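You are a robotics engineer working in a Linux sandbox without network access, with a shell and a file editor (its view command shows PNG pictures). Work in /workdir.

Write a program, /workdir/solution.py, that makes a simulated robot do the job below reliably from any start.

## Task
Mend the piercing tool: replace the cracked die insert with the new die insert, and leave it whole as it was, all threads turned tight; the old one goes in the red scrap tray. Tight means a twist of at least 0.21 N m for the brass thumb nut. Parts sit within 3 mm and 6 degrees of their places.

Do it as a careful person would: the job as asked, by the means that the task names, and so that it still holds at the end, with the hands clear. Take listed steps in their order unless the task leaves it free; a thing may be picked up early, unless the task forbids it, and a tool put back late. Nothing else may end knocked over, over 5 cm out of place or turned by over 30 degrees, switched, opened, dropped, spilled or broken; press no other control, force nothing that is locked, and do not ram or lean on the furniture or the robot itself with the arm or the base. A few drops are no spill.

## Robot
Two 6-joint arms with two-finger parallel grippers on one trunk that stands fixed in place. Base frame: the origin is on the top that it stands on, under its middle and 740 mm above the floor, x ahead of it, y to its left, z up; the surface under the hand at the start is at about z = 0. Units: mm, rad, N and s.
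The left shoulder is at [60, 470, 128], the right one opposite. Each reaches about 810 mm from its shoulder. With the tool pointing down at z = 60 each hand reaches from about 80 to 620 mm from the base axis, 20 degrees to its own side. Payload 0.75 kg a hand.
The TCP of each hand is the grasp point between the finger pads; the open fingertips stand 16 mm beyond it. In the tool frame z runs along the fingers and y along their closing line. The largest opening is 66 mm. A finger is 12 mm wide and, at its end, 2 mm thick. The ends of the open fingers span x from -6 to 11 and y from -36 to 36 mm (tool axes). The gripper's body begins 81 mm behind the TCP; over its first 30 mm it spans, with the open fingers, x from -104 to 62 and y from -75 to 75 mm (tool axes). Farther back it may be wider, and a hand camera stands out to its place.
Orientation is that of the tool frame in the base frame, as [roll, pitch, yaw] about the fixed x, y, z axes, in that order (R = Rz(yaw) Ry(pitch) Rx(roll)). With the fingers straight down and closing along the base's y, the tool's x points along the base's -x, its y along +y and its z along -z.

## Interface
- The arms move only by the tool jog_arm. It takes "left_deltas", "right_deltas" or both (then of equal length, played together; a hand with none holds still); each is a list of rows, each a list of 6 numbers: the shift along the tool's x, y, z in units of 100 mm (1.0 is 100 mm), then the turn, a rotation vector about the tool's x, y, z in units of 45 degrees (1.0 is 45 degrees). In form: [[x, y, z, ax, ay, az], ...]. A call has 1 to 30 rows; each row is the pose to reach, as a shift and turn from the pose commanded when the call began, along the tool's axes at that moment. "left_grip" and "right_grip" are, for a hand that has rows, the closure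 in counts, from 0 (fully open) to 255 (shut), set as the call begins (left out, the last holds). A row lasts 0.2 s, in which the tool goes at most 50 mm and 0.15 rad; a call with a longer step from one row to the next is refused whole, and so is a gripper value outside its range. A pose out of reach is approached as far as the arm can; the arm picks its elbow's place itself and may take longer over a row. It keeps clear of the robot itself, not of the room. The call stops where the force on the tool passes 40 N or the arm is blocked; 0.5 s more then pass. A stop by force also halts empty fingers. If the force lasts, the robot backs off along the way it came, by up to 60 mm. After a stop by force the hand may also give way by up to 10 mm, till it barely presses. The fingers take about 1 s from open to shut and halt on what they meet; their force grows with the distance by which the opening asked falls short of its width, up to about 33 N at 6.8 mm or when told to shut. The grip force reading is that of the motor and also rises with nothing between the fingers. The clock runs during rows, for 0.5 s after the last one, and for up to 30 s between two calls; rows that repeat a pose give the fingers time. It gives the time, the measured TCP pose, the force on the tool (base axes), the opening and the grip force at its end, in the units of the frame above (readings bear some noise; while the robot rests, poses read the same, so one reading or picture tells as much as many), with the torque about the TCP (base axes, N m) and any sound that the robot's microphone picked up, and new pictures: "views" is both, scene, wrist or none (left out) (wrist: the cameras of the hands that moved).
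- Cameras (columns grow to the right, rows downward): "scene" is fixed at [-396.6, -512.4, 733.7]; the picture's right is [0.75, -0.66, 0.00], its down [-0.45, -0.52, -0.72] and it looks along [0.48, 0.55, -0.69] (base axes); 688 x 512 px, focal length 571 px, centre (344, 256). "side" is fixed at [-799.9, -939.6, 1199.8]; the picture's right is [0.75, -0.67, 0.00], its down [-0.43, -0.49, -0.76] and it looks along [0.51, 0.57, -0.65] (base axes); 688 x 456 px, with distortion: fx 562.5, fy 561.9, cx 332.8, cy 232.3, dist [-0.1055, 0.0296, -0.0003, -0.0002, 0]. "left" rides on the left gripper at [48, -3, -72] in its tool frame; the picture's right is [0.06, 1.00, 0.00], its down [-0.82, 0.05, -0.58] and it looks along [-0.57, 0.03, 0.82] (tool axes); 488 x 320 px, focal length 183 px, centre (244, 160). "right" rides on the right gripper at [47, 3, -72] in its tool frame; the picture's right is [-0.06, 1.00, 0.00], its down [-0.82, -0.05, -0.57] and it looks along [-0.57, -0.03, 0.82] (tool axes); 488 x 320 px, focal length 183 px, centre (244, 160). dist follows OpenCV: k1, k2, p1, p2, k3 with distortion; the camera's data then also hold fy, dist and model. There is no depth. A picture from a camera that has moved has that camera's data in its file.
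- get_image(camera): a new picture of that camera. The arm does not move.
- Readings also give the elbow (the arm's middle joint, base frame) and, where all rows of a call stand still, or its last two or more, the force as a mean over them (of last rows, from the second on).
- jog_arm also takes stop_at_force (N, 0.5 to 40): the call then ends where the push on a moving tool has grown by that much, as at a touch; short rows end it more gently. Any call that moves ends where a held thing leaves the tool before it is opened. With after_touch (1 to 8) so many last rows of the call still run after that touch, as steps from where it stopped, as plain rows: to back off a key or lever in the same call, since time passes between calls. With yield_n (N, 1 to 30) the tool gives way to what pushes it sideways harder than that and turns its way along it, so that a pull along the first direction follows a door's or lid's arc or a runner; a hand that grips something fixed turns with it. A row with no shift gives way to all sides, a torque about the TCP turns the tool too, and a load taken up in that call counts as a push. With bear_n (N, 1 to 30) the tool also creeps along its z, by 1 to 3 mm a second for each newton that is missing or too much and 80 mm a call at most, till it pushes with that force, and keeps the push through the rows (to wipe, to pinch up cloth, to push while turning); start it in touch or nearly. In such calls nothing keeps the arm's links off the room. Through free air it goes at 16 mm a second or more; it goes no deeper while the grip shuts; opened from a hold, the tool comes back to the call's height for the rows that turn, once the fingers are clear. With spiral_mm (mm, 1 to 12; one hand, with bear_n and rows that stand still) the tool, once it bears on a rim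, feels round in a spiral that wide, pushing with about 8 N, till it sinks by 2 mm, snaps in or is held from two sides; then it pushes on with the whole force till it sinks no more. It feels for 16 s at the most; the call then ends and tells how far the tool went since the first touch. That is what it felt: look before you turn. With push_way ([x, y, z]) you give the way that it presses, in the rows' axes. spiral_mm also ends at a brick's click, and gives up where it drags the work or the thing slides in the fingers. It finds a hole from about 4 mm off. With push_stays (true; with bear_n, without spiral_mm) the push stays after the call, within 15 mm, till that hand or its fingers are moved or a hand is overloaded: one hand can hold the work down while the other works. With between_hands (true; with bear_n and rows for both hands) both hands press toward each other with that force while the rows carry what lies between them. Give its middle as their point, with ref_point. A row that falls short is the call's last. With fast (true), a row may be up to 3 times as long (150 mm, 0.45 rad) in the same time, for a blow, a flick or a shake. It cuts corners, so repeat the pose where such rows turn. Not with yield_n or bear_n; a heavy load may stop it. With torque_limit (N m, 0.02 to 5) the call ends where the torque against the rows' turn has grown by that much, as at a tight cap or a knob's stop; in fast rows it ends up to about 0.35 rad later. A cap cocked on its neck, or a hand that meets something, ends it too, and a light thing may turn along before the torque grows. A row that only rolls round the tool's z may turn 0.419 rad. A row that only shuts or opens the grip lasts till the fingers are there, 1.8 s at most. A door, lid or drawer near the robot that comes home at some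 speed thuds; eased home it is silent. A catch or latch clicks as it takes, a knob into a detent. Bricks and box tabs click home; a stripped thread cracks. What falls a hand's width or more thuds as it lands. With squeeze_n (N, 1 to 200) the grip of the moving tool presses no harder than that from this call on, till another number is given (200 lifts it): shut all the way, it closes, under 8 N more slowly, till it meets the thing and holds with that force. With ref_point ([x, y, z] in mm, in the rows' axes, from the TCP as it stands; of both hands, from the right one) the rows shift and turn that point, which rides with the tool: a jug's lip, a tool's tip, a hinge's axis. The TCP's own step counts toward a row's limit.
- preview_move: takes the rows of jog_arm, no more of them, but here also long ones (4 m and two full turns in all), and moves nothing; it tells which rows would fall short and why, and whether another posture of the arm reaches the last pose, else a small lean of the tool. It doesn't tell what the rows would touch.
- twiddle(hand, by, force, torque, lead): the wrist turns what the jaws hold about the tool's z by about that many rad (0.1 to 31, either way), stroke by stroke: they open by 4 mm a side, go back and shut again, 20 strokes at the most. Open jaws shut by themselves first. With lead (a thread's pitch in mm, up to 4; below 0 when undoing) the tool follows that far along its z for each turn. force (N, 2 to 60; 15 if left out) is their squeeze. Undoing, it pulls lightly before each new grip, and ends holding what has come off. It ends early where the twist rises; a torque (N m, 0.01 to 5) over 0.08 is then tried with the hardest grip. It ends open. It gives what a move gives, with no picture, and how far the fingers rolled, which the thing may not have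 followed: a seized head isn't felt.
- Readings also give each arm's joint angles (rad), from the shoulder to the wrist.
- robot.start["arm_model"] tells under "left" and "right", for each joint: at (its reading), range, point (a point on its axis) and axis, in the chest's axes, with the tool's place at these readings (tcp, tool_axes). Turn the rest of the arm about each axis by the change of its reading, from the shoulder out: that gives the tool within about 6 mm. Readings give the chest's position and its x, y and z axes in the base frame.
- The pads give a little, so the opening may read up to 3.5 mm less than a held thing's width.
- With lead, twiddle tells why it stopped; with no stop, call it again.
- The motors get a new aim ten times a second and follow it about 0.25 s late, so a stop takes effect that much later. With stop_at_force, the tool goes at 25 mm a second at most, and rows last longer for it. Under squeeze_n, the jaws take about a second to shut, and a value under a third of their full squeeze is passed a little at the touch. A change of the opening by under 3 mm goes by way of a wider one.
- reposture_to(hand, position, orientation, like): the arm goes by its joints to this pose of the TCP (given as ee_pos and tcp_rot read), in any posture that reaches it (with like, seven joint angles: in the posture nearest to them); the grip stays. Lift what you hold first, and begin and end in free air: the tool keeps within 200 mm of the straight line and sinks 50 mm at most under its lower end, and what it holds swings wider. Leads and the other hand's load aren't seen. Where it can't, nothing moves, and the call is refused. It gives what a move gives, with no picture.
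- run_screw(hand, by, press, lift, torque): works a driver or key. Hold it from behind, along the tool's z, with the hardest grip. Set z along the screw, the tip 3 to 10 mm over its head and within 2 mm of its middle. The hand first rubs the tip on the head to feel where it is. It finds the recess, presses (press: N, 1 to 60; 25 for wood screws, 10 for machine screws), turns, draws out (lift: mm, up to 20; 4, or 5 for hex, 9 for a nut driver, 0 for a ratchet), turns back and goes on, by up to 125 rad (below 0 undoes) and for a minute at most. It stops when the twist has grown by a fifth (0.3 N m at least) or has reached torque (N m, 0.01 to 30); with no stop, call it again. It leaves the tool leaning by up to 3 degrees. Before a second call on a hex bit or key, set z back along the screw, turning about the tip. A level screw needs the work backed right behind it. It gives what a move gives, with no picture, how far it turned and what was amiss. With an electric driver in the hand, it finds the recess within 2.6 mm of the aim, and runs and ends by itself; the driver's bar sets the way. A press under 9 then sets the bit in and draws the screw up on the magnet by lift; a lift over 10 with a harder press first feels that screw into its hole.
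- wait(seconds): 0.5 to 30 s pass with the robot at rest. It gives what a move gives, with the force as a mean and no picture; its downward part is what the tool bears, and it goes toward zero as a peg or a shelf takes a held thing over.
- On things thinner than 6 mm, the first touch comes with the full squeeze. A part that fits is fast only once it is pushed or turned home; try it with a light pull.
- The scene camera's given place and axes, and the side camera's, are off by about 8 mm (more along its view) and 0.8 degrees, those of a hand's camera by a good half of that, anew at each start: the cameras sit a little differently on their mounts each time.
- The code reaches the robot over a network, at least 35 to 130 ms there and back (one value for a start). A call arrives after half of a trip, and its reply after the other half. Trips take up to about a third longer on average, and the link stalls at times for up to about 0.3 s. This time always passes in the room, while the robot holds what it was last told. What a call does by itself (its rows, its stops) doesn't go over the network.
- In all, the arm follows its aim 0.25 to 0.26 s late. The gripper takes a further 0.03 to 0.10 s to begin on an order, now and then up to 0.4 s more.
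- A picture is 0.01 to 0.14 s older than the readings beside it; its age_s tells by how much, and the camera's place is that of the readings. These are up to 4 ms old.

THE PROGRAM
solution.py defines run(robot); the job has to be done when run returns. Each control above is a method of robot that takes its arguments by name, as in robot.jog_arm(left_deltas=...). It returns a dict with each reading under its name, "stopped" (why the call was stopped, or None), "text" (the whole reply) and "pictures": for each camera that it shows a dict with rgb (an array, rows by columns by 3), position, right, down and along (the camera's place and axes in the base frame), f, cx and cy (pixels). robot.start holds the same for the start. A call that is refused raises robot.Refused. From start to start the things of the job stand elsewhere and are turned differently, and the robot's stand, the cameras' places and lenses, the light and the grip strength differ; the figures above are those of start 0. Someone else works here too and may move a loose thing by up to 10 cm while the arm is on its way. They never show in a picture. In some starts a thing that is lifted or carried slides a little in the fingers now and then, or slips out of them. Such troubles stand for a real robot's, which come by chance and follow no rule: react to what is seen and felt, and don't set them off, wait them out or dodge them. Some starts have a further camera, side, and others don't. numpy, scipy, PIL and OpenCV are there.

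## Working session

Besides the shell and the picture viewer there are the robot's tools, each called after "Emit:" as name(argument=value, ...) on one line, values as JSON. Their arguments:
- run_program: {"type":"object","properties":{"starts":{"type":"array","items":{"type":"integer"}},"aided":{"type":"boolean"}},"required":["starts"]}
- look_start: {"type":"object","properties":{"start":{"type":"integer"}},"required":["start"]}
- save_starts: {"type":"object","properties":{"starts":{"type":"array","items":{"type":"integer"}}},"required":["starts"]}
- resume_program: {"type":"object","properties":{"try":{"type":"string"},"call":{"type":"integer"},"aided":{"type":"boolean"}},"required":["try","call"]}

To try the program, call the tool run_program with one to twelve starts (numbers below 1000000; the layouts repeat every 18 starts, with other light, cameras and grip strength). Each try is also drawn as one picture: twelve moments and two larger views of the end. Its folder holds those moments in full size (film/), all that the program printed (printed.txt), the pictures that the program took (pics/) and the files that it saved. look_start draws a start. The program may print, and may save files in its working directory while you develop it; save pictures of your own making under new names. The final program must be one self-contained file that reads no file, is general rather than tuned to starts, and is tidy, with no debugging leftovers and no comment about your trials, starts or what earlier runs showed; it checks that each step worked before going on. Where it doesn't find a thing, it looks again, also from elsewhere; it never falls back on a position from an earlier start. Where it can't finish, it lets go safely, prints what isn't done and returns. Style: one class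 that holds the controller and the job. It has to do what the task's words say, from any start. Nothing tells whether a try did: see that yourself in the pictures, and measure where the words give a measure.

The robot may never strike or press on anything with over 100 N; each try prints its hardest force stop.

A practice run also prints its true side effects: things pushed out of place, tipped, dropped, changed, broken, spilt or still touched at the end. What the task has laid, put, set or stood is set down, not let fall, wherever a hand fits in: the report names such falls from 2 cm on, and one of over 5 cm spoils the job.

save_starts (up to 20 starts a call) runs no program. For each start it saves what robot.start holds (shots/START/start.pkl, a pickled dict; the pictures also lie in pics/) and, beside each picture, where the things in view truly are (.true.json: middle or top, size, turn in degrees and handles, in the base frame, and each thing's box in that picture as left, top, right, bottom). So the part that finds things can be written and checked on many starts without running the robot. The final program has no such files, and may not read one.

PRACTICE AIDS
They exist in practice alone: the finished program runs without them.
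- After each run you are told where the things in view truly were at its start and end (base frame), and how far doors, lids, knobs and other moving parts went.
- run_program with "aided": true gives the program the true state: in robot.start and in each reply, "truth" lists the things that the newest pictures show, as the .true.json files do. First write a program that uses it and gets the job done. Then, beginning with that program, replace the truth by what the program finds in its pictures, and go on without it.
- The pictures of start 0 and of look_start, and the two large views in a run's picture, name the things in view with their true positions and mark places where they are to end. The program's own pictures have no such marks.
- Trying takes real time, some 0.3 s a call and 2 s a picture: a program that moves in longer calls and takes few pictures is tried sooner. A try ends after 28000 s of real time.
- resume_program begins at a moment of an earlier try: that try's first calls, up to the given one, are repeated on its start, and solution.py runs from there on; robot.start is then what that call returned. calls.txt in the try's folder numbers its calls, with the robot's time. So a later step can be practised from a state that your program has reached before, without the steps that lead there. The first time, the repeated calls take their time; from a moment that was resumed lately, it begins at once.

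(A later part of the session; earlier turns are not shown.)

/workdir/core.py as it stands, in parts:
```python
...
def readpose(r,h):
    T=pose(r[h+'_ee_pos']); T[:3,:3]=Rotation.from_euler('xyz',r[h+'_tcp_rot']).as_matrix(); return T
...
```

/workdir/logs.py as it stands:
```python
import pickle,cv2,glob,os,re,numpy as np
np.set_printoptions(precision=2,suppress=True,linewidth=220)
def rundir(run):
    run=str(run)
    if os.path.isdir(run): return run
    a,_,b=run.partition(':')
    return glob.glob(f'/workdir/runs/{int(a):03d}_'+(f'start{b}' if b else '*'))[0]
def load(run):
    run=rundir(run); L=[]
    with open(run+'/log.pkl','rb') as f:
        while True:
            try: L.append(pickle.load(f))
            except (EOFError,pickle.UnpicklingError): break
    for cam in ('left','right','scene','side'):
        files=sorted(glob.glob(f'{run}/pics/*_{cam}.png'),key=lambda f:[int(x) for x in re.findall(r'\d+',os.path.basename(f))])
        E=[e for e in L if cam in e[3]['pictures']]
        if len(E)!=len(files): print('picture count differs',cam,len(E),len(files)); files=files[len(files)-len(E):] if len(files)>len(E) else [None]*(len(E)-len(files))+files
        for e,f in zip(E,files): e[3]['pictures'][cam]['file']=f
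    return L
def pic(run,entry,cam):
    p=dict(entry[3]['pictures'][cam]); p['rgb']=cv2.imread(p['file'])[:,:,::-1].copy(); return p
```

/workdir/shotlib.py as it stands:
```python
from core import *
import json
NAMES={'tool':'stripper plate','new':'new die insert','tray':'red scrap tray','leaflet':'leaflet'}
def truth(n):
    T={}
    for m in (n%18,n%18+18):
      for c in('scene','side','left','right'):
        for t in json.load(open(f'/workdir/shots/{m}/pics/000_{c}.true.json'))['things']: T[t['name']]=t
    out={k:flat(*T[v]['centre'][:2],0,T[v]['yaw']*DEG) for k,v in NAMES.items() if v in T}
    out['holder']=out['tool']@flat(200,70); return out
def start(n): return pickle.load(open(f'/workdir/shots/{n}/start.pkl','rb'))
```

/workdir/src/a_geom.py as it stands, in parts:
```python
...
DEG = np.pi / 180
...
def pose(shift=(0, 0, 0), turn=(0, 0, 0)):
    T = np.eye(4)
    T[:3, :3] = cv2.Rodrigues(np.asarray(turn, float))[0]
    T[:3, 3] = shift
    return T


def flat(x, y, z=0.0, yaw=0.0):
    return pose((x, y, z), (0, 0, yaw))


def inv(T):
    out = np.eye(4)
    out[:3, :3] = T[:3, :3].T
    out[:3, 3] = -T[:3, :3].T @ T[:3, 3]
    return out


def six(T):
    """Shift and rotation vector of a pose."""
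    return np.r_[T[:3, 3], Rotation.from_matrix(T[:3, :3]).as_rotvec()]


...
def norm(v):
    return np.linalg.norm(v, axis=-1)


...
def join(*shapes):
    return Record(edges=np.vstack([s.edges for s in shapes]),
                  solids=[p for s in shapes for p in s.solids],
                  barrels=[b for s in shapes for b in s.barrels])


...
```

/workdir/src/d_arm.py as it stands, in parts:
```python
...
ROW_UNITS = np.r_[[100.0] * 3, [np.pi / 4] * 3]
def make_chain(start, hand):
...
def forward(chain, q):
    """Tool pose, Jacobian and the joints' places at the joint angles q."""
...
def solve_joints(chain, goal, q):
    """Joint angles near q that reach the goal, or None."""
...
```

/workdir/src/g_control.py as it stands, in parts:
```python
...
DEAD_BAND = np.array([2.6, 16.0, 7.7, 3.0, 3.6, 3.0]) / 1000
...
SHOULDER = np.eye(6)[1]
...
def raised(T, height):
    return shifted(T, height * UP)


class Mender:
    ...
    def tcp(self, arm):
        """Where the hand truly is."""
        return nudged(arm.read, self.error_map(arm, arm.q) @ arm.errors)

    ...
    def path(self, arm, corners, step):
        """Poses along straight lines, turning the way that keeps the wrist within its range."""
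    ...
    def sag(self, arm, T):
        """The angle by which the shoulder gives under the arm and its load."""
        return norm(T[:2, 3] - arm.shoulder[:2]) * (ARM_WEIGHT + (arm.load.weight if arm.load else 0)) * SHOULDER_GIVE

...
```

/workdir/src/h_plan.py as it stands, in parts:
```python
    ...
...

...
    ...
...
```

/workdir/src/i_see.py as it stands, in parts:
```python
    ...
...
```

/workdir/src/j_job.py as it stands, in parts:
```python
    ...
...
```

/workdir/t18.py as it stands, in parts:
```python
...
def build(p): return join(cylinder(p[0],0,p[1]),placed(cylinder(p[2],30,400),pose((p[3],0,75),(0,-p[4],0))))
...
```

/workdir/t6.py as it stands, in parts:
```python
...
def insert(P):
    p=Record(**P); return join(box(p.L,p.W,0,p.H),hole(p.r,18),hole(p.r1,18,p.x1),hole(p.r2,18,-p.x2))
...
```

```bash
        reply = self.note(self.robot.jog_arm(**options))
        aim = solve_joints(arm.chain, commanded, arm.q)
        reset = reply["stopped"] or aim is None or "out of reach" in reply["text"]
        arm.slack, arm.resting = np.zeros(6) if reset else aim - arm.q, False
        part = arm.load
        if part and arm.opening < part.width / 2:
            self.take_load(arm, None)
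            part.sure = False
            raise InterruptedError("the %s slipped out of the fingers" % part.name)
        return reply

    def move(self, arm, *goals, step=8.0, **options):
        self.follow(arm, self.path(arm, [self.tcp(arm), *goals], step)[1:], **options)

    def settle(self, arm, goal, within):
        for _ in range(2):
            if norm(difference(goal, self.tcp(arm)) * (1, 1, 0.6, 25, 25, 25)) > within:
                self.move(arm, goal, step=4)

    def relax(self, arm):
        """Stop pressing: bring the command back to where the hand is."""
        self.jog(arm, [six(inv(forward(arm.chain, arm.q + arm.slack)[0]) @ forward(arm.chain, arm.q)[0])] * 2)

    def grip(self, arm, opening):
        self.jog(arm, np.zeros((3, 6)), opening)

    def roll(self, arm, angle, sink=0.0, step=0.41, **options):
        count = int(np.ceil(abs(angle) / step)) or 1
        return self.jog(arm, np.outer(np.arange(1, count + 1) / count, (0, 0, sink, 0, 0, angle)), **options)

    def push(self, arm, goal, within):
        """Go up or down to a goal that may lie beyond a touch; where the hand sticks, wiggle. Returns what is missing."""
        self.move(arm, goal, step=2, touching=True)
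        if abs((self.tcp(arm) - goal)[2, 3]) > within:
            self.follow(arm, [shifted(goal, 1.4 * way) for way in ROUND] + [goal], touching=True)
        return abs((self.tcp(arm) - goal)[2, 3])

E
cat > src/h_plan.py <<'E'
    # ------------------------------------------------------------ keeping clear

    def balls(self, opening, part=None, in_hand=None):
        points = apply(in_hand, part.shape.edges[::7, :3]) if part else np.zeros((0, 3))
        return np.r_[hand_balls(opening), np.c_[points, np.zeros(len(points))]]

    def present_balls(self, arm):
        return self.balls(arm.opening, arm.load, arm.load.in_hand) if arm.load else self.balls(WIDE_OPEN)

    def room(self, arm, poses, balls, left_out=()):
        """The arm's posture at each pose, its gap to all things and how far its elbow sticks out behind the stand."""
        body = posture(arm.chain, np.array(poses), balls)
        unseen = [thing.height for thing in self.things if thing.T is None and not thing.seated
                  and (thing is not self.leaflet or thing.wanted)]
        gaps = body.centres[..., 2] - max(unseen, default=-MARGIN)
        obstacles = [(thing.shape, thing.T) for thing in self.others(arm.load, *left_out)]
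        for shape, T in obstacles + [(join(*MAST), np.eye(4)), (join(*ARM_FOOT), flat(*arm.shoulder[:2]))]:
            points = apply(inv(T), body.centres)
            corners = shape.edges[:, :3]
            near = norm(points - np.clip(points, corners.min(0), corners.max(0))) - body.radii < MARGIN
            for planes in shape.solids:
                gaps[near] = np.minimum(gaps[near], (points[near] @ planes[:, :3].T - planes[:, 3]).max(-1))
        body.gap = np.minimum((gaps - body.radii).min(1), MARGIN)
        body.behind = np.maximum(np.abs(body.elbow[:, 1]) - abs(arm.shoulder[1]) - ELBOW_ROOM, 0)
        return body

    def comfort(self, arm, poses, balls, left_out=(), lifts=(0,)):
        """How well the arm can be at each pose and the given heights above it; below zero it can't."""
        body = self.room(arm, [raised(T, lift) for lift in lifts for T in poses], balls, left_out)
        merit = 100 + body.gap - 0.2 * body.behind - 0.1 * np.maximum(60 - body.spare, 0) - body.turn
        return np.where((body.gap > -2) & (body.spare > 4), merit, -1).reshape(len(lifts), -1).min(0)

    def travel(self, arm, goal):
        """Go to the goal by the shortest of many ways that keeps clear of everything."""
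        start, balls = self.tcp(arm), self.present_balls(arm)
        across = unit(np.cross(UP, goal[:3, 3] - start[:3, 3]))
        ways = [[]]
        for z in (65, 85, 105, 125, 150, 180, 220, 270, 315):
            a, b = raised(start, z - start[2, 3]), raised(goal, z - goal[2, 3])
            between = self.path(arm, [a, b], 40)
            ways += [[a], [b], [a, b]]
            for middle in (shifted(between[len(between) // 2], side * across) for side in (-140, -60, 60, 140)):
                ways += [[middle], [a, middle], [middle, b], [a, middle, b]]
        ways.sort(key=lambda way: norm(np.diff(np.array([start, *way, goal])[:, :3, 3], axis=0)).sum())
        best = Record(fault=np.inf)
        for way in ways:
            poses = np.array(self.path(arm, [start, *way, goal], 16))
            body = self.room(arm, poses, balls)
            wanted = np.min([body.gap[end] + 0.15 * norm(poses[:, :3, 3] - poses[end, :3, 3]) for end in (0, -1)], 0)
            fault = ((np.minimum(wanted, MARGIN) - body.gap).max() + body.behind.max() - body.behind[[0, -1]].max()
                     + 5 * max(min(2, body.spare[0]) - body.spare.min(), 0))
            if fault < best.fault - 1:
                best = Record(fault=fault, way=way, body=body)
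            if fault < 3:
                break
        if best.body.gap.min() < min(0, *best.body.gap[[0, -1]]) - 3:
            raise InterruptedError("the %s arm has no clear way" % arm.name)
        self.move(arm, *best.way, goal, step=12 if best.body.behind.max() > 5 else 30,
                  opening=None if arm.load else WIDE_OPEN)

    def rest(self, arm):
        """Take an arm out of the other's way."""
        if not arm.resting:
            bearings = -np.sign(arm.shoulder[1]) * np.array([12, 25]) * DEG
            poses = [flat(*arm.shoulder[:2], 0, bearing) @ hand_at(reach, 0, z, np.pi)
                     for z in (190, 315) for reach in (310, 260) for bearing in bearings]
            self.travel(arm, poses[np.argmax(self.comfort(arm, poses, self.present_balls(arm)).round())])
            arm.resting = True

    def use(self, arm):
        for other in self.arms:
            if other is not arm:
                self.rest(other)
        if self.tool.sure and not arm.located and not self.visit(self.tool, [arm]):
            raise InterruptedError("the %s hand's camera doesn't find the tool" % arm.name)

E
cat > src/i_see.py <<'E'
    # ------------------------------------------------------------ seeing

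    def mask_robot(self, view, arms):
        shapes = MAST + [placed(shape, flat(*arm.shoulder[:2])) for shape in ARM_FOOT for arm in self.arms]
        for shape in shapes:
            cover(view, apply(inv(view.T), shape.edges[::4, :3]))
        for arm in arms:
            body = posture(arm.chain, self.tcp(arm)[None], hand_balls(arm.opening))
            for centre, radius in zip(apply(inv(view.T), body.centres[0]), body.radii):
                cover(view, centre + radius * ROUND)

    def fixed_view(self, picture):
        """A picture of a fixed camera, whose aim is corrected on the robot's mast."""
        view = make_view(picture)
        found = register(view, join(*MAST), inv(view.T), np.eye(4), CAMERA_SPREAD, reach=25)
        if found.score > 0.65 and found.support > 60:
            view.T = inv(found.T)
        self.mask_robot(view, self.arms)
        view.field = ((200, 0), 500)
        return view

    def fixed_views(self):
        for name in self.cameras:
            yield self.fixed_view(self.robot.get_image(camera=name)["pictures"][name])

    def hand_view(self, arm, picture):
        """A picture of a hand's camera; the first ones tell from the open fingers how it sits on the hand."""
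        view = make_view(picture)
        if len(arm.mounts) < 5 and arm.opening > 60:
            found = fit(view, finger_shape(arm.opening), inv(arm.nominal), np.eye(4), MOUNT_SPREAD,
                        reaches=(24, 16, 10, 6, 4, 2, 1.5))
            if found.score > 0.75:
                arm.mounts.append(six(inv(found.T @ arm.nominal)))
                arm.mount = arm.nominal @ pose(*np.median(arm.mounts, 0).reshape(2, 3))
        view.T = self.tcp(arm) @ arm.mount
        view.field = (view.T[:2, 3] + 0.5 * view.T[2, 3] * view.T[:2, 2], 1.3 * view.T[2, 3])
        mask_fingers(view, arm.mount, arm.opening)
        self.mask_robot(view, [other for other in self.arms if other is not arm])
        return view

    def blockers(self, view, thing):
        return [(other.shape, inv(view.T) @ self.place_of(other)) for other in self.others(thing) if other.sure]

    def look(self, arm):
        """Take a picture with a hand's camera; where it shows the tool, it tells the hand's true pose."""
        view = self.hand_view(arm, self.robot.get_image(camera=arm.name)["pictures"][arm.name])
        view.located = False
        if self.tool.T is not None:
            hand, H = self.tcp(arm), self.error_map(arm, arm.q)
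            spread = 2.5 * np.sqrt(np.diag(H @ arm.doubt @ H.T)) + 2 * DRIFT_SPREAD
            found = register(view, self.tool.shape, inv(view.T) @ self.tool.T, inv(view.T) @ pose(hand[:3, 3]),
                             spread, self.blockers(view, self.tool), 20 if arm.located else 45)
            view.found = found
            if found.score > 0.6 and found.support > 90:
                noise = np.linalg.inv(min(found.support / 300, 1) ** 2 * 0.3 * found.info + np.diag(0.01 / spread ** 2))
                gain = arm.doubt @ H.T @ np.linalg.inv(H @ arm.doubt @ H.T + noise + np.diag(DRIFT_SPREAD ** 2) / 10)
                view.miss = difference(self.tool.T @ inv(arm.mount @ found.T), hand)
                arm.errors = arm.errors + gain @ view.miss
                arm.doubt = arm.doubt - gain @ H @ arm.doubt
                view.T = self.tcp(arm) @ arm.mount
                view.located = arm.located = True
        return view

    def measure(self, view, thing):
        """Correct a thing's place from a near picture. Returns whether it shows the thing about there."""
        blockers, T = self.blockers(view, thing), inv(view.T) @ thing.T
        spread = (10, 10, 3, 0.004, 0.004, min(0.15, thing.symmetry / 8))
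        found = fit(view, thing.shape, T, T, spread, blockers, reaches=(8, 5, 3, 2, 1.5))
        if found.score < 0.75:
            for begin in slide_search(view, thing.shape, T, 30, (-0.1, 0, 0.1), blockers):
                other = fit(view, thing.shape, T, T, spread, blockers, begin, (6, 4, 3, 2, 1.5))
                found = max(found, other, key=lambda one: one.score)
        view.measured = found
        if found.score < 0.6 or found.support < 25:
            return False
        thing.T = upright(view.T @ found.T)
        return True

    def inspect(self, arm):
        """Look how the load sits in the fingers."""
        view, part = self.look(arm), arm.load
        spread = (3, 0.7, 60 * part.swing, 0.004, part.swing, 0.01)
        found = fit(view, part.shape, inv(arm.mount) @ part.in_hand, inv(arm.mount) @ pose((0, 0, 10)), spread,
                    reaches=(8, 5, 3, 2, 1.5))
        view.held = found
        if found.score > 0.5:
            part.in_hand = arm.mount @ found.T
        return view

    def spot_leaflet(self, view, weight=1.0):
        found = search_leaflet(view)
        if found.merit * weight > self.leaflet.merit:
            self.leaflet.merit, self.leaflet.T = found.merit * weight, found.T

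    def sightings(self, view, thing):
        """The places in a view where the thing seems to lie and no other is known to."""
        for found in search(view, thing, *view.field, self.blockers(view, thing)):
            T = inv(view.T) @ upright(raised(found.T, -found.T[2, 3]))
            T = view.T @ fit(view, thing.shape, T, T, (20, 20, 0.1, 0.001, 0.001, 0.1), begin=inv(view.T) @ found.T).T
            middle = apply(T, [(0, 0, thing.height / 2)])
            taken = any(hidden(other.shape.solids, apply(inv(other.T), T[:3, 3]), apply(inv(other.T), middle), 5)[0]
                        for other in self.others(thing))
            if found.merit > 0.5 and found.support > 10 and not taken:
                yield Record(merit=found.merit, T=upright(T))

    def free_arms(self):
        return [arm for arm in self.arms if arm.load] or self.arms

    def visit(self, thing, arms):
        """Look at a thing from near by, from two sides if need be. Returns whether it is there."""
        seen_from = None
        for _ in range(2):
            offers = []
            for arm in arms:
                poses = np.array([hand_at(thing.T[0, 3] + x, thing.T[1, 3] + y, thing.height + z, yaw * DEG)
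                                  for x in range(-80, 81, 40) for y in range(-80, 81, 40) for z in (50, 85)
                                  for yaw in range(0, 360, 45)])
                sight = unit(np.array([apply(inv(T @ arm.mount), thing.T[:3, 3]) for T in poses]))
                merit = self.comfort(arm, poses, self.present_balls(arm) + (0, 0, 0, 10))
                merit += (merit > 0) * (0.05 * poses[:, 2, 3] - 40 * norm(sight - (0, -0.26, 0.966)))
                if seen_from is not None:
                    merit += (merit > 0) * 10 * norm(poses[:, :3, 0] - seen_from[:3, 0])
                offers.append((merit.max(), poses[merit.argmax()], arm))
            merit, seen_from, arm = max(offers, key=lambda offer: offer[0])
            if merit < 0:
                return False
            if thing is not self.tool or not thing.sure:
                self.use(arm)
            self.travel(arm, seen_from)
            view = self.look(arm)
            if view.located if thing is self.tool else self.measure(view, thing):
                return True
        return False

    def roam(self, near=None):
        """Pictures from all over the table, those near a given place first."""
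        stops = [(arm, flat(*arm.shoulder[:2], 0, -np.sign(arm.shoulder[1]) * bearing * DEG) @ hand_at(reach, 0, 0, np.pi))
                 for arm in self.free_arms() for bearing in (25, 55, 85, 110) for reach in (270, 430)]
        if near is not None:
            stops.sort(key=lambda stop: norm((stop[1] - near)[:2, 3]))
        for arm, T in stops:
            poses = [raised(T, z) @ flat(0, 0, 0, turn) for z in (190, 140, 315) for turn in (0, -1.2, 1.2)]
            balls = self.present_balls(arm)
            body = self.room(arm, poses, balls)
            clear = (body.gap > 0.8 * MARGIN) & (body.behind == 0) & (body.spare > 4)
            if clear.any():
                self.use(arm)
                self.travel(arm, poses[clear.argmax()])
                yield self.look(arm)

    def locate(self, thing, views=None):
        """Find a thing: first in the fixed cameras' pictures, then from the hands; make sure of it from near by."""
        last, tried, thing.T = thing.T, [], None
        for group in chain([views or list(self.fixed_views())], ([view] for view in self.roam(last))):
            found = [one for view in group for one in self.sightings(view, thing)]
            for one in sorted(found, key=lambda one: -one.merit)[:4]:
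                if all(norm((one.T - T)[:2, 3]) > 10 for T in tried):
                    tried.append(one.T)
                    thing.T = one.T
                    thing.sure = self.visit(thing, self.free_arms())
                    if thing.sure:
                        return
                    thing.T = None
        raise RuntimeError("the %s is nowhere to be seen" % thing.name)

    def survey(self):
        pictures = self.robot.start["pictures"]
        views = [self.fixed_view(pictures[name]) for name in self.cameras]
        for view in views:
            self.spot_leaflet(view, 1.02)
        for arm in self.arms:
            self.spot_leaflet(self.hand_view(arm, pictures[arm.name]), 0.93)
        for arm in self.arms:
            self.rest(arm)
        for view in self.fixed_views():
            views.append(view)
            self.spot_leaflet(view, 1.02)
        self.leaflet.wanted = False
        for thing in (self.tool, self.tray, self.holder, self.new):
            self.locate(thing, views)
        for part in self.parts:
            part.sure = True

E
cat > src/j_job.py <<'E'
    # ------------------------------------------------------------ handling parts

    def places(self, part, host):
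        """Where a part may be put on a host (None for the table), the better places first, and its lead there."""
        if host is self.tool:
            seat = raised(part.seat, THREAD * (part.shape is NUT))
            return [host.T @ seat @ flat(0, 0, 0, turn * DEG) for turn in part.fits], part.lead
        if host is self.holder:
            return [host.T @ flat(0, 0, 5, turn * DEG) for turn in range(0, 360, 30)], part.lead
        if host is self.tray:
            return [host.T @ flat(x, 0, 4, turn * DEG) for x in (0, -20, 20) for turn in range(0, 360, 45)], 0
        spots = [(x, y) for x in range(-150, 151, 25) for y in range(-135, 136, 15) if abs(x) > 110 or abs(y) > 70]
        spots.sort(key=lambda spot: norm(spot - part.seat[:2, 3]))
        turns = range(0, 360, 90)
        return [self.tool.T @ flat(x, y, 0, turn * DEG) for x, y in spots for turn in turns], 0

    def best_place(self, arm, part, in_hand, host, hand_over=False):
        places, lead = self.places(part, host)
        poses = [T @ inv(in_hand) for T in places]
        balls = self.balls(part.width + 14, part, in_hand)
        merit = self.comfort(arm, poses, balls, (part, host), (0, max(lead + 10, 25) if lead else 40))
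        for other in self.arms:
            if hand_over and other is not arm:
                turned = [T @ flat(0, 0, 0, np.pi) for T in poses]
                merit = np.minimum(merit, np.maximum(*[self.comfort(other, one, balls, (part,), (0, 40))
                                                       for one in (poses, turned)]))
        if host is None:
            merit -= 0.08 * (merit > 0) * norm(np.array(places)[:, :2, 3] - apply(self.tool.T, part.seat[:3, 3])[:2])
        return Record(merit=merit.max(), T=places[merit.argmax()], lead=lead)

    def best_grasp(self, part, host):
        """The arm and grasp that suit both where the part is and where it is to go, or else where it is."""
        grasps = [hand_at(0, 0, part.grip, turn * DEG) for turn in part.grasps]
        offers = []
        for arm in self.arms:
            merits = self.comfort(arm, [self.place_of(part) @ grasp for grasp in grasps], self.balls(part.width + 14),
                                  (part, part.host), (0, 25))
            for grasp, merit in zip(grasps, merits):
                there = self.best_place(arm, part, inv(grasp), host).merit if host else merit
                if merit > 0:
                    offers.append(Record(merit=min(merit, there) + 0.2 * (merit + there) - 2 * arm.resting,
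                                         arm=arm, grasp=grasp, direct=there > 0))
        if not offers:
            raise RuntimeError("no hand can get at the %s" % part.name)
        return max(offers, key=lambda offer: offer.merit)

    def above(self, arm, T, height):
        """The pose that high over T, or as high as the arm reaches."""
        poses = np.array([raised(T, h) for h in np.linspace(height, 0, 12)])
        return poses[np.argmax(posture(arm.chain, poses, GRIPPER).spare > 4)]

    def pick(self, arm, part, grasp):
        self.use(arm)
        for height in (45, 22):
            before = self.place_of(part)
            if height == 45:
                self.travel(arm, self.above(arm, before @ grasp, height))
            else:
                self.move(arm, raised(before @ grasp, height), opening=part.width + 14)
            view = self.look(arm)
            if not part.seated:
                part.sure = self.measure(view, part)
                if not part.sure or norm((part.T - before)[:2, 3]) > 15:
                    raise InterruptedError("the %s isn't where it was" % part.name)
        part.T = self.place_of(part)
        goal = part.T @ grasp
        self.move(arm, raised(goal, 4), step=6)
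        self.settle(arm, goal, 0.9)
        self.grip(arm, 0)
        if abs(arm.opening + 1 - part.width) > 3.5:
            part.sure = False
            raise InterruptedError("the fingers missed the %s" % part.name)
        part.in_hand = inv(grasp)
        part.in_hand[[0, 2], 3] = (inv(self.tcp(arm)) @ part.T)[[0, 2], 3]
        self.set_seated(part, False)
        self.take_load(arm, part)
        self.lift(arm, part.lead if part.host in (self.tool, self.holder) else 0)

    def lift(self, arm, lead):
        part, start = arm.load, self.tcp(arm)
        for height in np.arange(8, lead + 10, 9) if lead else ():
            if self.push(arm, raised(start, height), 4) > 5.5:
                self.move(arm, start, step=3)
                self.let_go(arm)
                part.sure = False
                raise InterruptedError("the %s sticks" % part.name)
        part.host = None
        self.move(arm, self.above(arm, start, lead + 22 if lead else 42))
        self.inspect(arm)

    def let_go(self, arm):
        part = arm.load
        self.take_load(arm, None)
        self.relax(arm)
        self.grip(arm, part.width + 14)
        self.move(arm, self.above(arm, self.tcp(arm), 42))

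    def put(self, arm, host, hand_over=False):
        part = arm.load
        for _ in range(3):
            place = self.best_place(arm, part, part.in_hand, host, hand_over)
            if place.merit < 0:
                raise InterruptedError("there is no room to put the %s" % part.name)
            self.travel(arm, self.above(arm, place.T @ inv(part.in_hand), place.lead + 22 if place.lead else 42))
            view = self.inspect(arm)
            if host in (None, self.tool):
                break
            before = host.T
            if not self.measure(view, host):
                self.locate(host)
            elif norm((host.T - before)[:2, 3]) < 6:
                place.T = host.T @ inv(before) @ place.T
                break
        else:
            raise InterruptedError("the %s keeps moving" % host.name)
        if place.lead:
            self.mate(arm, host, inv(host.T) @ place.T)
        else:
            self.set_down(arm, place.T)
        part.host = host
        self.let_go(arm)
        part.T = upright(part.T)
        part.sure = self.measure(self.look(arm), part)

    def set_down(self, arm, place):
        goal = place @ inv(arm.load.in_hand)
        self.move(arm, raised(goal, 8))
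        for depth in (1, 4.5, 8, 11.5):
            self.move(arm, raised(goal, -depth), step=2.5, touching=True)
            if (self.tcp(arm) - goal)[2, 3] + depth > 1.8:
                return

    def mate(self, arm, host, seat):
        """Line the load up over its pins by sight, and lower it in steps, lightly, till it sits."""
        part = arm.load
        pins = np.outer(part.pins, (1, 0, 0))

        def hand(height, offset):
            return host.T @ seat @ pose(offset + height * UP) @ inv(part.in_hand)

        def misses():
            return apply(inv(host.T @ seat) @ self.place_of(part), pins) - pins

        for offset in np.r_[np.zeros((2, 3)), 1.2 * ROUND[::4]]:
            for gap in (13, 7):
                self.move(arm, hand(part.lead + gap, offset), step=4)
                view = self.inspect(arm)
                if host is not self.tool:
                    self.measure(view, host)
            for gap in (4.5, 3.5, 2.8, 2.2, 1.8):
                self.move(arm, hand(part.lead + gap, offset), step=2)
                if norm((misses() - offset)[:, :2]).max() < 0.55:
                    break
            start = raised(self.tcp(arm), -misses()[:, 2].mean())
            outward = unit((start[:3, 3] - arm.shoulder) * (1, 1, 0))
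            start = shifted(start, outward * (outward @ (hand(0, offset) - start)[:3, 3]))
            for height in (*np.arange(part.lead - 4, 0, -5), -3):
                self.push(arm, raised(start, height), 1.8 - min(height, 0))
                if height == part.lead - 4 and len(pins) > 1:
                    self.inspect(arm)
                if misses()[:, 2].max() > max(height, 0) + 2.3:
                    break
            else:
                return
            self.move(arm, raised(self.tcp(arm), part.lead + 4 - misses()[:, 2].min()), step=3, touching=True)
        raise InterruptedError("the %s doesn't go into its place" % part.name)

    def recover(self):
        """After a mishap: put down what a hand still holds, or else open it and draw it back."""
        for arm in self.arms:
            if not arm.resting:
                if not arm.load:
                    self.grip(arm, min(arm.opening + 14, WIDE_OPEN))
                hand = self.tcp(arm)
                self.move(arm, self.above(arm, hand, np.clip(125 - hand[2, 3], 5, 42)))
                if arm.load:
                    self.put(arm, None)

    def bring(self, part, host):
        """Take a part to a host, or to the table, trying again where a step fails."""
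        for _ in range(8):
            try:
                if not part.sure:
                    self.locate(part)
                offer = self.best_grasp(part, host)
                self.pick(offer.arm, part, offer.grasp)
                self.put(offer.arm, host if offer.direct else None, not offer.direct)
                if part.sure and part.host is host:
                    return
            except (InterruptedError, self.robot.Refused) as trouble:
                print("Trying again: %s." % trouble)
                self.recover()
        raise RuntimeError("the %s didn't get to its place" % part.name)

    def mount(self, part):
        self.bring(part, self.tool)
        if part.shape is NUT:
            self.screw(part, 1)
        self.set_seated(part, True)

    # ------------------------------------------------------------ turning the nuts

    def best_strokes(self, nut):
        """The arm and the range of its wrist's turns that best reach round a nut."""
        turns, offers = np.arange(-150, 151, 15) * DEG, []
        for arm in self.arms:
            merit = self.comfort(arm, [self.at_nut(arm, nut, 0, turn) for turn in turns], self.balls(nut.width + 14),
                                 (nut, self.tool), (0, 25))
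            offers += [(merit[first:last + 1].min() + 0.5 * (last - first), arm, turns[first], turns[last])
                       for first in range(len(turns)) for last in range(first + 3, min(first + 18, len(turns)))
                       if merit[first:last + 1].min() > 0]
        if not offers:
            raise RuntimeError("no hand can turn the %s" % nut.name)
        return max(offers, key=lambda offer: offer[0])[1:]

    def at_nut(self, arm, nut, height, turn):
        x, y, z = apply(self.tool.T, nut.seat[:3, 3])
        return hand_at(x, y, z + height + nut.grip, np.arctan2(arm.shoulder[1] - y, arm.shoulder[0] - x) + turn)

    def nut_height(self, arm, nut, expected):
        """How far a nut stands above its seat, as the open hand's camera sees it."""
        nut.T = self.tool.T @ raised(nut.seat, expected)
        view = self.look(arm)
        T = inv(view.T) @ nut.T
        found = fit(view, NUT, T, T, (0.2, 0.2, 3, 0.002, 0.002, 0.002), self.blockers(view, nut))
        view.measured = found
        return expected + found.change[2] * (found.score > 0.6)

    def screw(self, nut, way):
        """Turn a nut, stroke by stroke, down till it is tight (way 1) or up till it is free (way -1)."""
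        arm, low, high = self.best_strokes(nut)
        first = high if way > 0 else low
        self.use(arm)
        height, turned = THREAD * (way > 0), 0.0
        self.travel(arm, self.above(arm, self.at_nut(arm, nut, height, first), 42))
        self.look(arm)
        self.set_seated(nut, False)
        self.move(arm, self.at_nut(arm, nut, height + 5, first), step=6, opening=nut.width + 14)
        while turned < 2.5 * THREAD:
            height = self.nut_height(arm, nut, height)
            if way < 0 and turned > THREAD + 0.3 and height > THREAD - 0.8:
                nut.T = self.tool.T @ raised(nut.seat, THREAD)
                break
            self.settle(arm, self.at_nut(arm, nut, height, first), 0.9)
            self.grip(arm, 0)
            if way > 0 and height > THREAD - 0.8:
                self.move(arm, raised(self.tcp(arm), -1.5), touching=True)
            step = 0.07 if way > 0 and height < 1.6 else 0.35
            angle = min(high - low, 29 * step)
            snug = self.roll(arm, way * angle, way * angle * PITCH / (2 * np.pi), step,
                             torque_limit=0.18 if way > 0 else 1.5)["stopped"]
            done = way > 0 and snug and height < 2 and self.tighten(arm)
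            self.relax(arm)
            self.grip(arm, nut.width + 14)
            if done:
                break
            back = self.wrist_turn(arm, self.tcp(arm)) - first
            self.roll(arm, back)
            height = np.clip(height + back * PITCH / (2 * np.pi), 0, THREAD)
            turned += angle * PITCH / (2 * np.pi)
        else:
            raise RuntimeError("the %s doesn't turn %s" % (nut.name, "tight" if way > 0 else "free"))
        self.move(arm, self.above(arm, self.tcp(arm), 42))

    def tighten(self, arm):
        """Turn on in small steps till the twist is well above what counts as tight."""
        for _ in range(16):
            self.roll(arm, 0.025)
            if arm.twist > TIGHT:
                return True
        return False

    # ------------------------------------------------------------ the job

    def steps(self):
        yield "find the tool, the tray, the holder and the new insert", self.survey
        yield "take the punch out", lambda: self.bring(self.punch, self.holder)
        for nut in self.nuts:
            yield "undo the " + nut.name, lambda nut=nut: self.screw(nut, -1)
            yield "take off the " + nut.name, lambda nut=nut: self.bring(nut, None)
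        yield "take the stripper plate off", lambda: self.bring(self.plate, None)
        yield "put the cracked insert in the scrap tray", lambda: self.bring(self.old, self.tray)
        for part in (self.new, self.plate, *self.nuts, self.punch):
            yield "fit the " + part.name, lambda part=part: self.mount(part)

    def work(self):
        steps = list(self.steps())
        try:
            while steps:
                steps[0][1]()
                steps.pop(0)
        except (RuntimeError, InterruptedError, self.robot.Refused) as trouble:
            print("Stopped, because %s. Not done: %s." % (trouble, "; ".join(name for name, _ in steps)))
            self.recover()
        for arm in self.arms:
            self.rest(arm)


E
python3 - <<'E'
s=open('/workdir/src/a_geom.py').read()
s=s.replace("from types import","from itertools import chain\nfrom types import")
s=s.replace('''def wrap(''','''def upright(T):
    return flat(*T[:3, 3], yaw_of(T))


def wrap(''')
open('/workdir/src/a_geom.py','w').write(s)
E
sed -i 's/from itertools import chain/import itertools/' src/a_geom.py; sed -i 's/in chain(\[views/in itertools.chain([views/' src/i_see.py
cat > devx.py <<'E'
import time as _time, traceback as _tb
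np.set_printoptions(precision=1, suppress=True, linewidth=220)
K6=np.array([1,1,1,57.3,57.3,57.3])
_log=open('dev.txt','w')
def say(*a): print(*a,file=_log,flush=True)
def P4(T): return '(%.1f %.1f %.1f | %.1f)'%(*T[:3,3],yaw_of(T)/DEG)
TN={'punch':'piercing punch','first thumb nut':'brass thumb nut','second thumb nut':'brass thumb nut','scrap tray':'red scrap tray'}
class X(Mender):
    vf=open('views.pkl','wb')
    def loc(s,T): return inv(s.tool.T)@T if s.tool.T is not None else T
    def note(s,r):
        super().note(r)
        ex=[l for l in r['text'].split('\n') if not l.startswith(('left_','right_','chest','t:','truth','left joints','right joints','stops so'))]
        if ex: say('   #',s.robot.count,ex)
        return r
    def follow(s,arm,path,*a,**k):
        super().follow(arm,path,*a,**k); say('    ',s.robot.count,'touch' if k.get('touching') else 'move',arm.name[0],len(path),P4(s.loc(path[-1])),'miss',difference(s.loc(s.tcp(arm)),s.loc(path[-1]))*K6,'Fz %.0f'%s.robot.last[arm.name+'_contact_force'][2],'o',arm.opening)
    def roll(s,arm,angle,*a,**k):
        r=super().roll(arm,angle,*a,**k); say('    ',s.robot.count,'roll %.2f'%angle,P4(s.loc(s.tcp(arm))),'twist %.2f'%arm.twist,'o',arm.opening); return r
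    def look(s,arm):
        v=super().look(arm); f=getattr(v,'found',None); s.view=v
        say('    ',s.robot.count,'look',arm.name[0],'%.2f %d'%(f.score,f.support) if f else '',v.miss*K6 if v.located else None)
        _pk.dump(dict(n=s.robot.count,hand=arm.name,T=v.T,located=v.located,mount=arm.mount,opening=arm.opening,tool=s.tool.T,tcp=s.tcp(arm),
            things={t.name:(s.place_of(t) if (t.T is not None or t.seated and s.tool.T is not None) else None,t.seated) for t in s.things},load=arm.load and arm.load.name),s.vf); s.vf.flush(); return v
    def true(s,t):
        c=[x for x in s.robot.last.get('truth',[]) if x['name']==TN.get(t.name,t.name)]
        if not c: return ''
        x=min(c,key=lambda x:norm(np.array(x['centre'])-s.place_of(t)[:3,3])); return 'TRUE %s yaw %s tilt %s'%(x['centre'],x['yaw'],x['tilt'])
    def measure(s,view,t,*a,**k):
        r=super().measure(view,t,*a,**k); f=view.measured; say('       measure',t.name,r,'%.2f %d'%(f.score,f.support),f.change*K6,P4(t.T),s.true(t)); return r
    def inspect(s,arm,*a,**k):
        v=super().inspect(arm,*a,**k); f=v.held; say('       held %.2f %d'%(f.score,f.support),f.change*K6,'at',arm.load.in_hand[:3,3],s.true(arm.load)); return v
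    def nut_height(s,arm,nut,e):
        h=super().nut_height(arm,nut,e); f=s.view.measured; say('       nut %.2f -> %.2f  %.2f %d'%(e,h,f.score,f.support),s.true(nut)); return h
    def spot_leaflet(s,*a):
        super().spot_leaflet(*a); say('   leaflet %.2f'%s.leaflet.merit,s.leaflet.T is not None and P4(s.leaflet.T))
    def sightings(s,view,t,*a,**k):
        r=list(super().sightings(view,t,*a,**k)); say('   sightings',t.name,['%.2f '%o.merit+P4(o.T) for o in r]); return r
def _trace(name):
    def f(s,*a,**k):
        say(s.robot.count,name.upper(),*[x.name if hasattr(x,'name') else P4(s.loc(x)) if name in('travel','set_down') and isinstance(x,np.ndarray) else x if isinstance(x,(int,float,type(None))) else '' for x in a],'cpu %.0f'%_time.process_time())
        try: return getattr(Mender,name)(s,*a,**k)
        except Exception as e:
            if not getattr(e,'told',0): say('!!',s.robot.count,name,repr(e)); e.told=1
            raise
    setattr(X,name,f)
for _n in 'survey locate visit rest travel bring pick put mate set_down let_go screw tighten recover'.split(): _trace(_n)
E
cat > full.py <<'E'
def run(robot):
    X(Rec(robot)).work()
E
python3 - <<'E'
s=open('/workdir/core.py').read()
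a=s.index("            try: n,h,T,loc"); b=s.index("    return out\ndef crop")
s=s[:a]+'''            try: d=pickle.load(f)
            except EOFError: break
            if only is not None and d['n'] not in only: continue
            v=make_view(pic(run,L[d['n']],d['hand'])); mask_fingers(v,d['mount'],d['opening']); v.__dict__.update(d); v.truth=L[v.n][3].get('truth'); out.append(v)
'''+s[b:]
s=s.replace("def views(run):","def views(run,only=None):")
open('/workdir/core.py','w').write(s)
E
./mk.sh full.py; wc -l solution.py
```

```text
1428 solution.py
```

```bash
cd /workdir
cat > dry.py <<'E'
from shotlib import *
import sys,time
from multiprocessing import Pool
cv2.setNumThreads(1)
class Fake:
    class Refused(Exception): pass
    def __init__(s,n):
        s.start=start(n); s.r=dict(s.start); s.ch={h:make_chain(s.start,h) for h in('left','right')}; s.cmd={h:readpose(s.start,h) for h in s.ch}; s.q={h:s.ch[h].at.copy() for h in s.ch}; s.calls=0; s.rows=0; s.elb={h:0 for h in s.ch}
    def jog_arm(s,**k):
        h='left' if 'left_deltas' in k else 'right'; s.calls+=1; prev=s.cmd[h]; assert len(k[h+'_deltas'])<=30
        for row in np.array(k[h+'_deltas'])*ROW_UNITS:
            c=s.cmd[h]@pose(row[:3],row[3:]); d=six(inv(prev)@c); prev=c; s.rows+=1
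            assert norm(d[:3])<50 and (norm(d[3:])<.15 or norm(d[3:5])<1e-6 and abs(d[5])<.419),d
            qc=solve_joints(s.ch[h],c,s.q[h]); assert qc is not None
            assert (qc>s.ch[h].limits[:,0]).all() and (qc<s.ch[h].limits[:,1]).all(),qc
            a=s.m.arms[h=='right']; qc=qc+SHOULDER*(s.m.sag(a,c)-s.sag0[h]); s.q[h]=np.clip(s.q[h],qc-DEAD_BAND,qc+DEAD_BAND); s.elb[h]=max(s.elb[h],abs(forward(s.ch[h],s.q[h])[2][2,1]))
        s.cmd[h]=c; T=forward(s.ch[h],s.q[h])[0]; r=s.r; r['text']=''
        r[h+'_ee_pos']=T[:3,3]; r[h+'_tcp_rot']=Rotation.from_matrix(T[:3,:3]).as_euler('xyz'); r[h+'_joint angles']=np.insert(s.q[h],2,0); r[h+'_moment']=[0,0,-.5]
        if h+'_grip' in k: r[h+'_opening']=max(66*(1-k[h+'_grip']/255),s.m.cur.width-1)
        r['stopped']='snug' if k.get('torque_limit',9)<1 and s.m.h<.5 else None
        return r
class D(Mender):
    cur=Record(width=0); looks=0
    def look(s,arm): s.looks+=1; arm.located=True; return Record(located=True)
    def measure(s,v,t,*a,**k): return True
    def inspect(s,arm,*a,**k): return s.look(arm)
    def nut_height(s,arm,nut,e): s.looks+=1; s.cur=nut; s.h=e; nut.T=s.tool.T@raised(nut.seat,e); return e
    def pick(s,arm,part,g): s.cur=part; s.o+=' '+arm.name[0].upper()+':'+part.name[:3]; super().pick(arm,part,g)
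    def set_down(s,arm,T): s.o+='(%.0f,%.0f)'%tuple((inv(s.tool.T)@T)[:2,3]); s.move(arm,T@inv(arm.load.in_hand))
    def push(s,arm,goal,w):
        if (goal@arm.load.in_hand)[2,3]>s.floor: return super().push(arm,goal,w)
        s.move(arm,raised(goal,3)); return 0
    floor=-9
    def mate(s,arm,host,seat): s.floor=(host.T@seat)[2,3]-1; super().mate(arm,host,seat); s.floor=-9
    def move(s,arm,*g,**k):
        P=s.path(arm,[s.tcp(arm),*g],10)
        if k.get('step',8)>=12: b=s.room(arm,P,s.present_balls(arm)); s.gap=min(s.gap,b.gap.min())
        b=s.room(arm,P,s.present_balls(arm),[t for t in s.things if t is not s.leaflet]); s.lgap=min(s.lgap,b.gap.min())
        super().move(arm,*g,**k)
    def survey(s):
        t=s.t; s.gap=s.lgap=99; s.o=''
        for k in t: getattr(s,k).T=t[k]; getattr(s,k).sure=True
        for a in s.arms: s.rest(a)
        for k in (s.tool,s.tray,s.holder,s.new): assert s.visit(k,s.arms),k.name
        for p in s.parts: p.sure=True
def job(n):
    r=Fake(n); m=r.m=D(r); r.sag0={a.name:m.sag(a,a.read) for a in m.arms}; m.t=truth(n); t0=time.time()
    if 'leaflet' not in m.t: m.t['leaflet']=flat(-190,5,0,95*DEG) if n%18==1 else flat(-202,42,0,101*DEG)
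    m.work(); return '%2d calls %d rows %d looks %d gap %.0f %.0f elb %.0f %.0f %.0fs'%(n,r.calls,r.rows,m.looks,m.gap,m.lgap,*r.elb.values(),time.time()-t0)+m.o
if __name__=='__main__':
    N=[int(a) for a in sys.argv[1:]] or range(18)
    for o in (Pool(2).imap if len(N)>1 else map)(job,N): print(o)
E
OMP_NUM_THREADS=1 python3 dry.py 0 2>&1 | tail -20
```

```text
Traceback (most recent call last):
  File "/workdir/dry.py", line 1, in <module>
    from shotlib import *
  File "/workdir/shotlib.py", line 1, in <module>
    from core import *
  File "/workdir/core.py", line 2, in <module>
    for _f in sorted(glob.glob('/workdir/src/*.py')): exec(compile(open(_f).read(),_f,'exec'))
                                                           ~~~~~~~^^^^^^^^^^^^^^^^^^^^^^^^^^^
  File "/workdir/src/h_plan.py", line 3
    def balls(self, opening, part=None, in_hand=None):
IndentationError: unexpected indent
```

```bash
cd /workdir && python3 - <<'E'
s=open('core.py').read().split('\n')
s[1]="_src=''.join(open(_f).read() for _f in sorted(glob.glob('/workdir/src/*.py'))); open('/tmp/all.py','w').write(_src); exec(compile(_src,'/tmp/all.py','exec'))"
open('core.py','w').write('\n'.join(s))
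E
OMP_NUM_THREADS=1 python3 dry.py 0 2>&1 | tail -20
```

```text
 0 calls 388 rows 3021 looks 111 gap 16 7 elb 486 583 9s R:pun L:fir(-75,90) R:sec(150,-45) R:str(25,105) L:cra(-240,0) R:new R:str L:fir R:sec R:pun
```

```bash
cd /workdir && OMP_NUM_THREADS=1 python3 dry.py 2>&1 | tail -30
```

```text
 0 calls 388 rows 3021 looks 111 gap 16 7 elb 486 583 13s R:pun L:fir(-75,90) R:sec(150,-45) R:str(25,105) L:cra(-240,0) R:new R:str L:fir R:sec R:pun
 1 calls 471 rows 3153 looks 128 gap 16 19 elb 519 492 12s L:pun L:fir(-50,-120) L:sec(100,90) L:str(25,-135) R:cra(-240,-0) L:new L:str L:fir L:sec L:pun
 2 calls 387 rows 3029 looks 111 gap 16 13 elb 485 492 15s R:pun L:fir(-75,90) R:sec(100,105) R:str(-125,-90) L:cra(-280,0) R:new R:str R:fir R:sec R:pun
 3 calls 392 rows 3104 looks 111 gap 16 10 elb 492 543 14s R:pun L:fir(-75,90) R:sec(150,-45) R:str(50,120) L:cra(-240,0) R:new R:str L:fir R:sec R:pun
 4 calls 387 rows 3009 looks 111 gap 16 11 elb 486 564 9s R:pun L:fir(-125,90) R:sec(150,-45) R:str(50,120) L:cra(-240,0) R:new R:str L:fir R:sec R:pun
 5 calls 385 rows 2993 looks 111 gap 16 13 elb 485 490 11s R:pun L:fir(-100,105) R:sec(100,90) R:str(-125,-90) L:cra(-280,0) R:new R:str L:fir R:sec R:pun
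 6 calls 384 rows 2998 looks 111 gap 16 16 elb 488 492 10s R:pun L:fir(-75,90) R:sec(150,-45) R:str(50,135) L:cra(-240,0) R:new R:str L:fir R:sec R:pun
 7 calls 388 rows 3023 looks 111 gap 15 2 elb 486 516 10s R:pun L:fir(-125,75) R:sec(150,-45) R:str(-25,90) L:cra(-240,0) R:new R:str L:fir R:sec R:pun
 8 calls 388 rows 2996 looks 111 gap 16 9 elb 486 492 10s R:pun L:fir(-150,-105) R:sec(150,-45) R:str(50,90) L:cra(-240,0) R:new R:str L:fir R:sec R:pun
 9 calls 383 rows 2924 looks 111 gap 16 7 elb 492 493 10s R:pun L:fir(-125,-90) R:sec(150,-60) R:str(75,105) L:cra(-280,0) R:new R:str R:fir R:sec R:pun
10 calls 383 rows 2925 looks 111 gap 16 20 elb 485 493 10s R:pun L:fir(-75,90) R:sec(150,-60) R:str(100,-135) L:cra(-280,0) R:new R:str R:fir R:sec R:pun
11 calls 386 rows 2920 looks 111 gap 15 15 elb 494 492 11s R:pun L:fir(-125,-90) R:sec(150,-60) R:str(100,-105) L:cra(-280,0) R:new R:str L:fir R:sec R:pun
12 calls 387 rows 3027 looks 111 gap 16 8 elb 486 487 13s R:pun L:fir(-125,75) R:sec(150,-45) R:str(0,90) L:cra(-240,0) R:new R:str L:fir R:sec R:pun
13 calls 385 rows 3020 looks 111 gap 16 20 elb 485 478 9s R:pun L:fir(-100,105) R:sec(100,90) R:str(100,-135) L:cra(-280,0) R:new R:str L:fir R:sec R:pun
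14 calls 384 rows 2948 looks 111 gap 15 25 elb 494 478 11s R:pun L:fir(-125,-90) R:sec(100,90) R:str(100,-75) L:cra(-280,0) R:new R:str L:fir R:sec R:pun
15 calls 469 rows 3130 looks 128 gap 16 19 elb 519 492 10s L:pun L:fir(-50,-120) L:sec(75,-90) L:str(125,135) R:cra(-240,-0) L:new L:str L:fir L:sec L:pun
16 calls 390 rows 3012 looks 111 gap 8 8 elb 467 467 13s L:pun R:fir(-125,-90) L:sec(100,-90) L:str(150,-135) R:cra(-240,0) L:new L:str R:fir L:sec L:pun
17 calls 385 rows 2973 looks 111 gap 15 7 elb 485 474 11s R:pun L:fir(-100,105) R:sec(100,90) R:str(0,120) L:cra(-280,0) R:new R:str L:fir R:sec R:pun
```

Emit:
run_program(starts=[17,0,16], aided=true)

```text
start 17: the program ran to its end; ended at 1327 s after 1006 calls; force stops 0; side effects: none; picture: runs/016_start17/film.png
truly, at the start (base frame, mm): new die insert middle [50.0, -152.0, 9.0], turned -175.0 degrees; stripper plate middle [180.0, -50.0, 53.0], turned -90.0 degrees; piercing punch middle [180.0, -50.0, 68.0], turned -90.0 degrees; brass thumb nut middle [180.0, 5.0, 67.0], turned -90.0 degrees; brass thumb nut middle [180.0, -105.0, 67.0], turned -90.0 degrees; cracked die insert middle [180.0, -50.0, 34.0], turned -90.0 degrees; scrap tray top [180.0, 210.0, 4.0], turned -90.0 degrees; leaflet middle [454.0, -92.0, 133.0], turned -80.0 degrees; red scrap tray middle [180.0, 210.0, 15.0], turned -90.0 degrees
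truly, at the end (base frame, mm): new die insert middle [180.0, -50.0, 34.0], turned -90.0 degrees; stripper plate middle [180.0, -51.0, 53.0], turned -90.0 degrees; piercing punch middle [251.0, -249.0, 30.0], turned -90.0 degrees; spacer bush middle [180.0, 5.0, 36.0], turned -90.0 degrees; brass thumb nut middle [271.0, -26.0, 8.0], turned 113.0 degrees; brass thumb nut middle [180.0, -105.0, 67.0], turned -33.0 degrees; cracked die insert middle [181.0, 229.0, 13.0], turned -45.0 degrees; scrap tray top [180.0, 210.0, 4.0], turned -90.0 degrees; red scrap tray middle [180.0, 210.0, 15.0], turned -90.0 degrees; leaflet middle [454.0, -92.0, 133.0], turned -80.0 degrees
Stopped, because the first thumb nut doesn't turn tight. Not done: fit the first thumb nut; fit the second thumb nut; fit the punch.

start 0: the program ran to its end; ended at 739 s after 390 calls; force stops 0; side effects: none; picture: runs/016_start0/film.png
truly, at the start (base frame, mm): new die insert middle [9.0, -334.0, 9.0], turned -44.0 degrees; stripper plate middle [130.0, 0.0, 53.0], turned -90.0 degrees; piercing punch middle [130.0, 0.0, 68.0], turned -90.0 degrees; spacer bush middle [130.0, 55.0, 36.0], turned -90.0 degrees; spacer bush middle [130.0, -55.0, 36.0], turned -90.0 degrees; brass thumb nut middle [130.0, 55.0, 67.0], turned -90.0 degrees; brass thumb nut middle [130.0, -55.0, 67.0], turned -90.0 degrees; cracked die insert middle [130.0, 0.0, 34.0], turned -90.0 degrees; leaflet middle [428.0, 74.0, 133.0], turned -107.0 degrees; red scrap tray middle [130.0, 260.0, 15.0], turned -90.0 degrees
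truly, at the end (base frame, mm): new die insert middle [9.0, -334.0, 9.0], turned -44.0 degrees; stripper plate middle [-6.0, 148.0, 6.0], turned 180.0 degrees; piercing punch middle [201.0, -200.0, 30.0], turned -90.0 degrees; spacer bush middle [130.0, 55.0, 36.0], turned -90.0 degrees; spacer bush middle [130.0, -55.0, 36.0], turned -90.0 degrees; brass thumb nut middle [220.0, 74.0, 8.0], turned 111.0 degrees; brass thumb nut middle [85.0, -149.0, 8.0], turned 26.0 degrees; cracked die insert middle [130.0, 238.0, 13.0], turned -90.0 degrees; scrap tray top [131.0, 259.0, 4.0], turned -90.0 degrees; red scrap tray middle [131.0, 259.0, 15.0], turned -90.0 degrees; leaflet middle [428.0, 74.0, 133.0], turned -107.0 degrees
Trying again: the fingers missed the new die insert.
Trying again: the fingers missed the new die insert.
Trying again: the fingers missed the new die insert.
Trying again: the fingers missed the new die insert.
Trying again: the fingers missed the new die insert.
Trying again: the fingers missed the new die insert.
Trying again: the fingers missed the new die insert.
Trying again: the fingers missed the new die insert.
Stopped, because the new die insert didn't get to its place. Not done: fit the new die insert; fit the stripper plate; fit the first thumb nut; fit the second thumb nut; fit the punch.

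start 16: the program ran to its end; ended at 702 s after 311 calls; force stops 0; side effects: none; picture: runs/016_start16/film.png
truly, at the start (base frame, mm): new die insert middle [426.0, 193.0, 9.0], turned -88.0 degrees; stripper plate middle [370.0, 0.0, 53.0], turned 90.0 degrees; piercing punch middle [370.0, 0.0, 68.0], turned 90.0 degrees; spacer bush middle [370.0, -55.0, 36.0], turned 90.0 degrees; spacer bush middle [370.0, 55.0, 36.0], turned 90.0 degrees; brass thumb nut middle [370.0, -55.0, 67.0], turned 90.0 degrees; brass thumb nut middle [370.0, 55.0, 67.0], turned 90.0 degrees; cracked die insert middle [370.0, 0.0, 34.0], turned 90.0 degrees; scrap tray top [370.0, -260.0, 4.0], turned 90.0 degrees; leaflet middle [184.0, -66.0, 133.0], turned 92.0 degrees; red scrap tray middle [370.0, -260.0, 15.0], turned 90.0 degrees
truly, at the end (base frame, mm): new die insert middle [426.0, 193.0, 9.0], turned -88.0 degrees; stripper plate middle [371.0, 0.0, 60.0], turned 90.0 degrees; piercing punch middle [301.0, 198.0, 30.0], turned 120.0 degrees; spacer bush middle [370.0, -55.0, 36.0], turned 90.0 degrees; spacer bush middle [370.0, 55.0, 36.0], turned 90.0 degrees; brass thumb nut middle [448.0, -148.0, 8.0], turned -161.0 degrees; brass thumb nut middle [461.0, 98.0, 8.0], turned -55.0 degrees; cracked die insert middle [370.0, 0.0, 34.0], turned 90.0 degrees; scrap tray top [370.0, -260.0, 4.0], turned 90.0 degrees; red scrap tray middle [370.0, -260.0, 15.0], turned 90.0 degrees; leaflet middle [184.0, -66.0, 133.0], turned 92.0 degrees
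Trying again: the stripper plate sticks.
Stopped, because the stripper plate is nowhere to be seen. Not done: take the stripper plate off; put the cracked insert in the scrap tray; fit the new die insert; fit the stripper plate; fit the first thumb nut; fit the second thumb nut; fit the punch.
```

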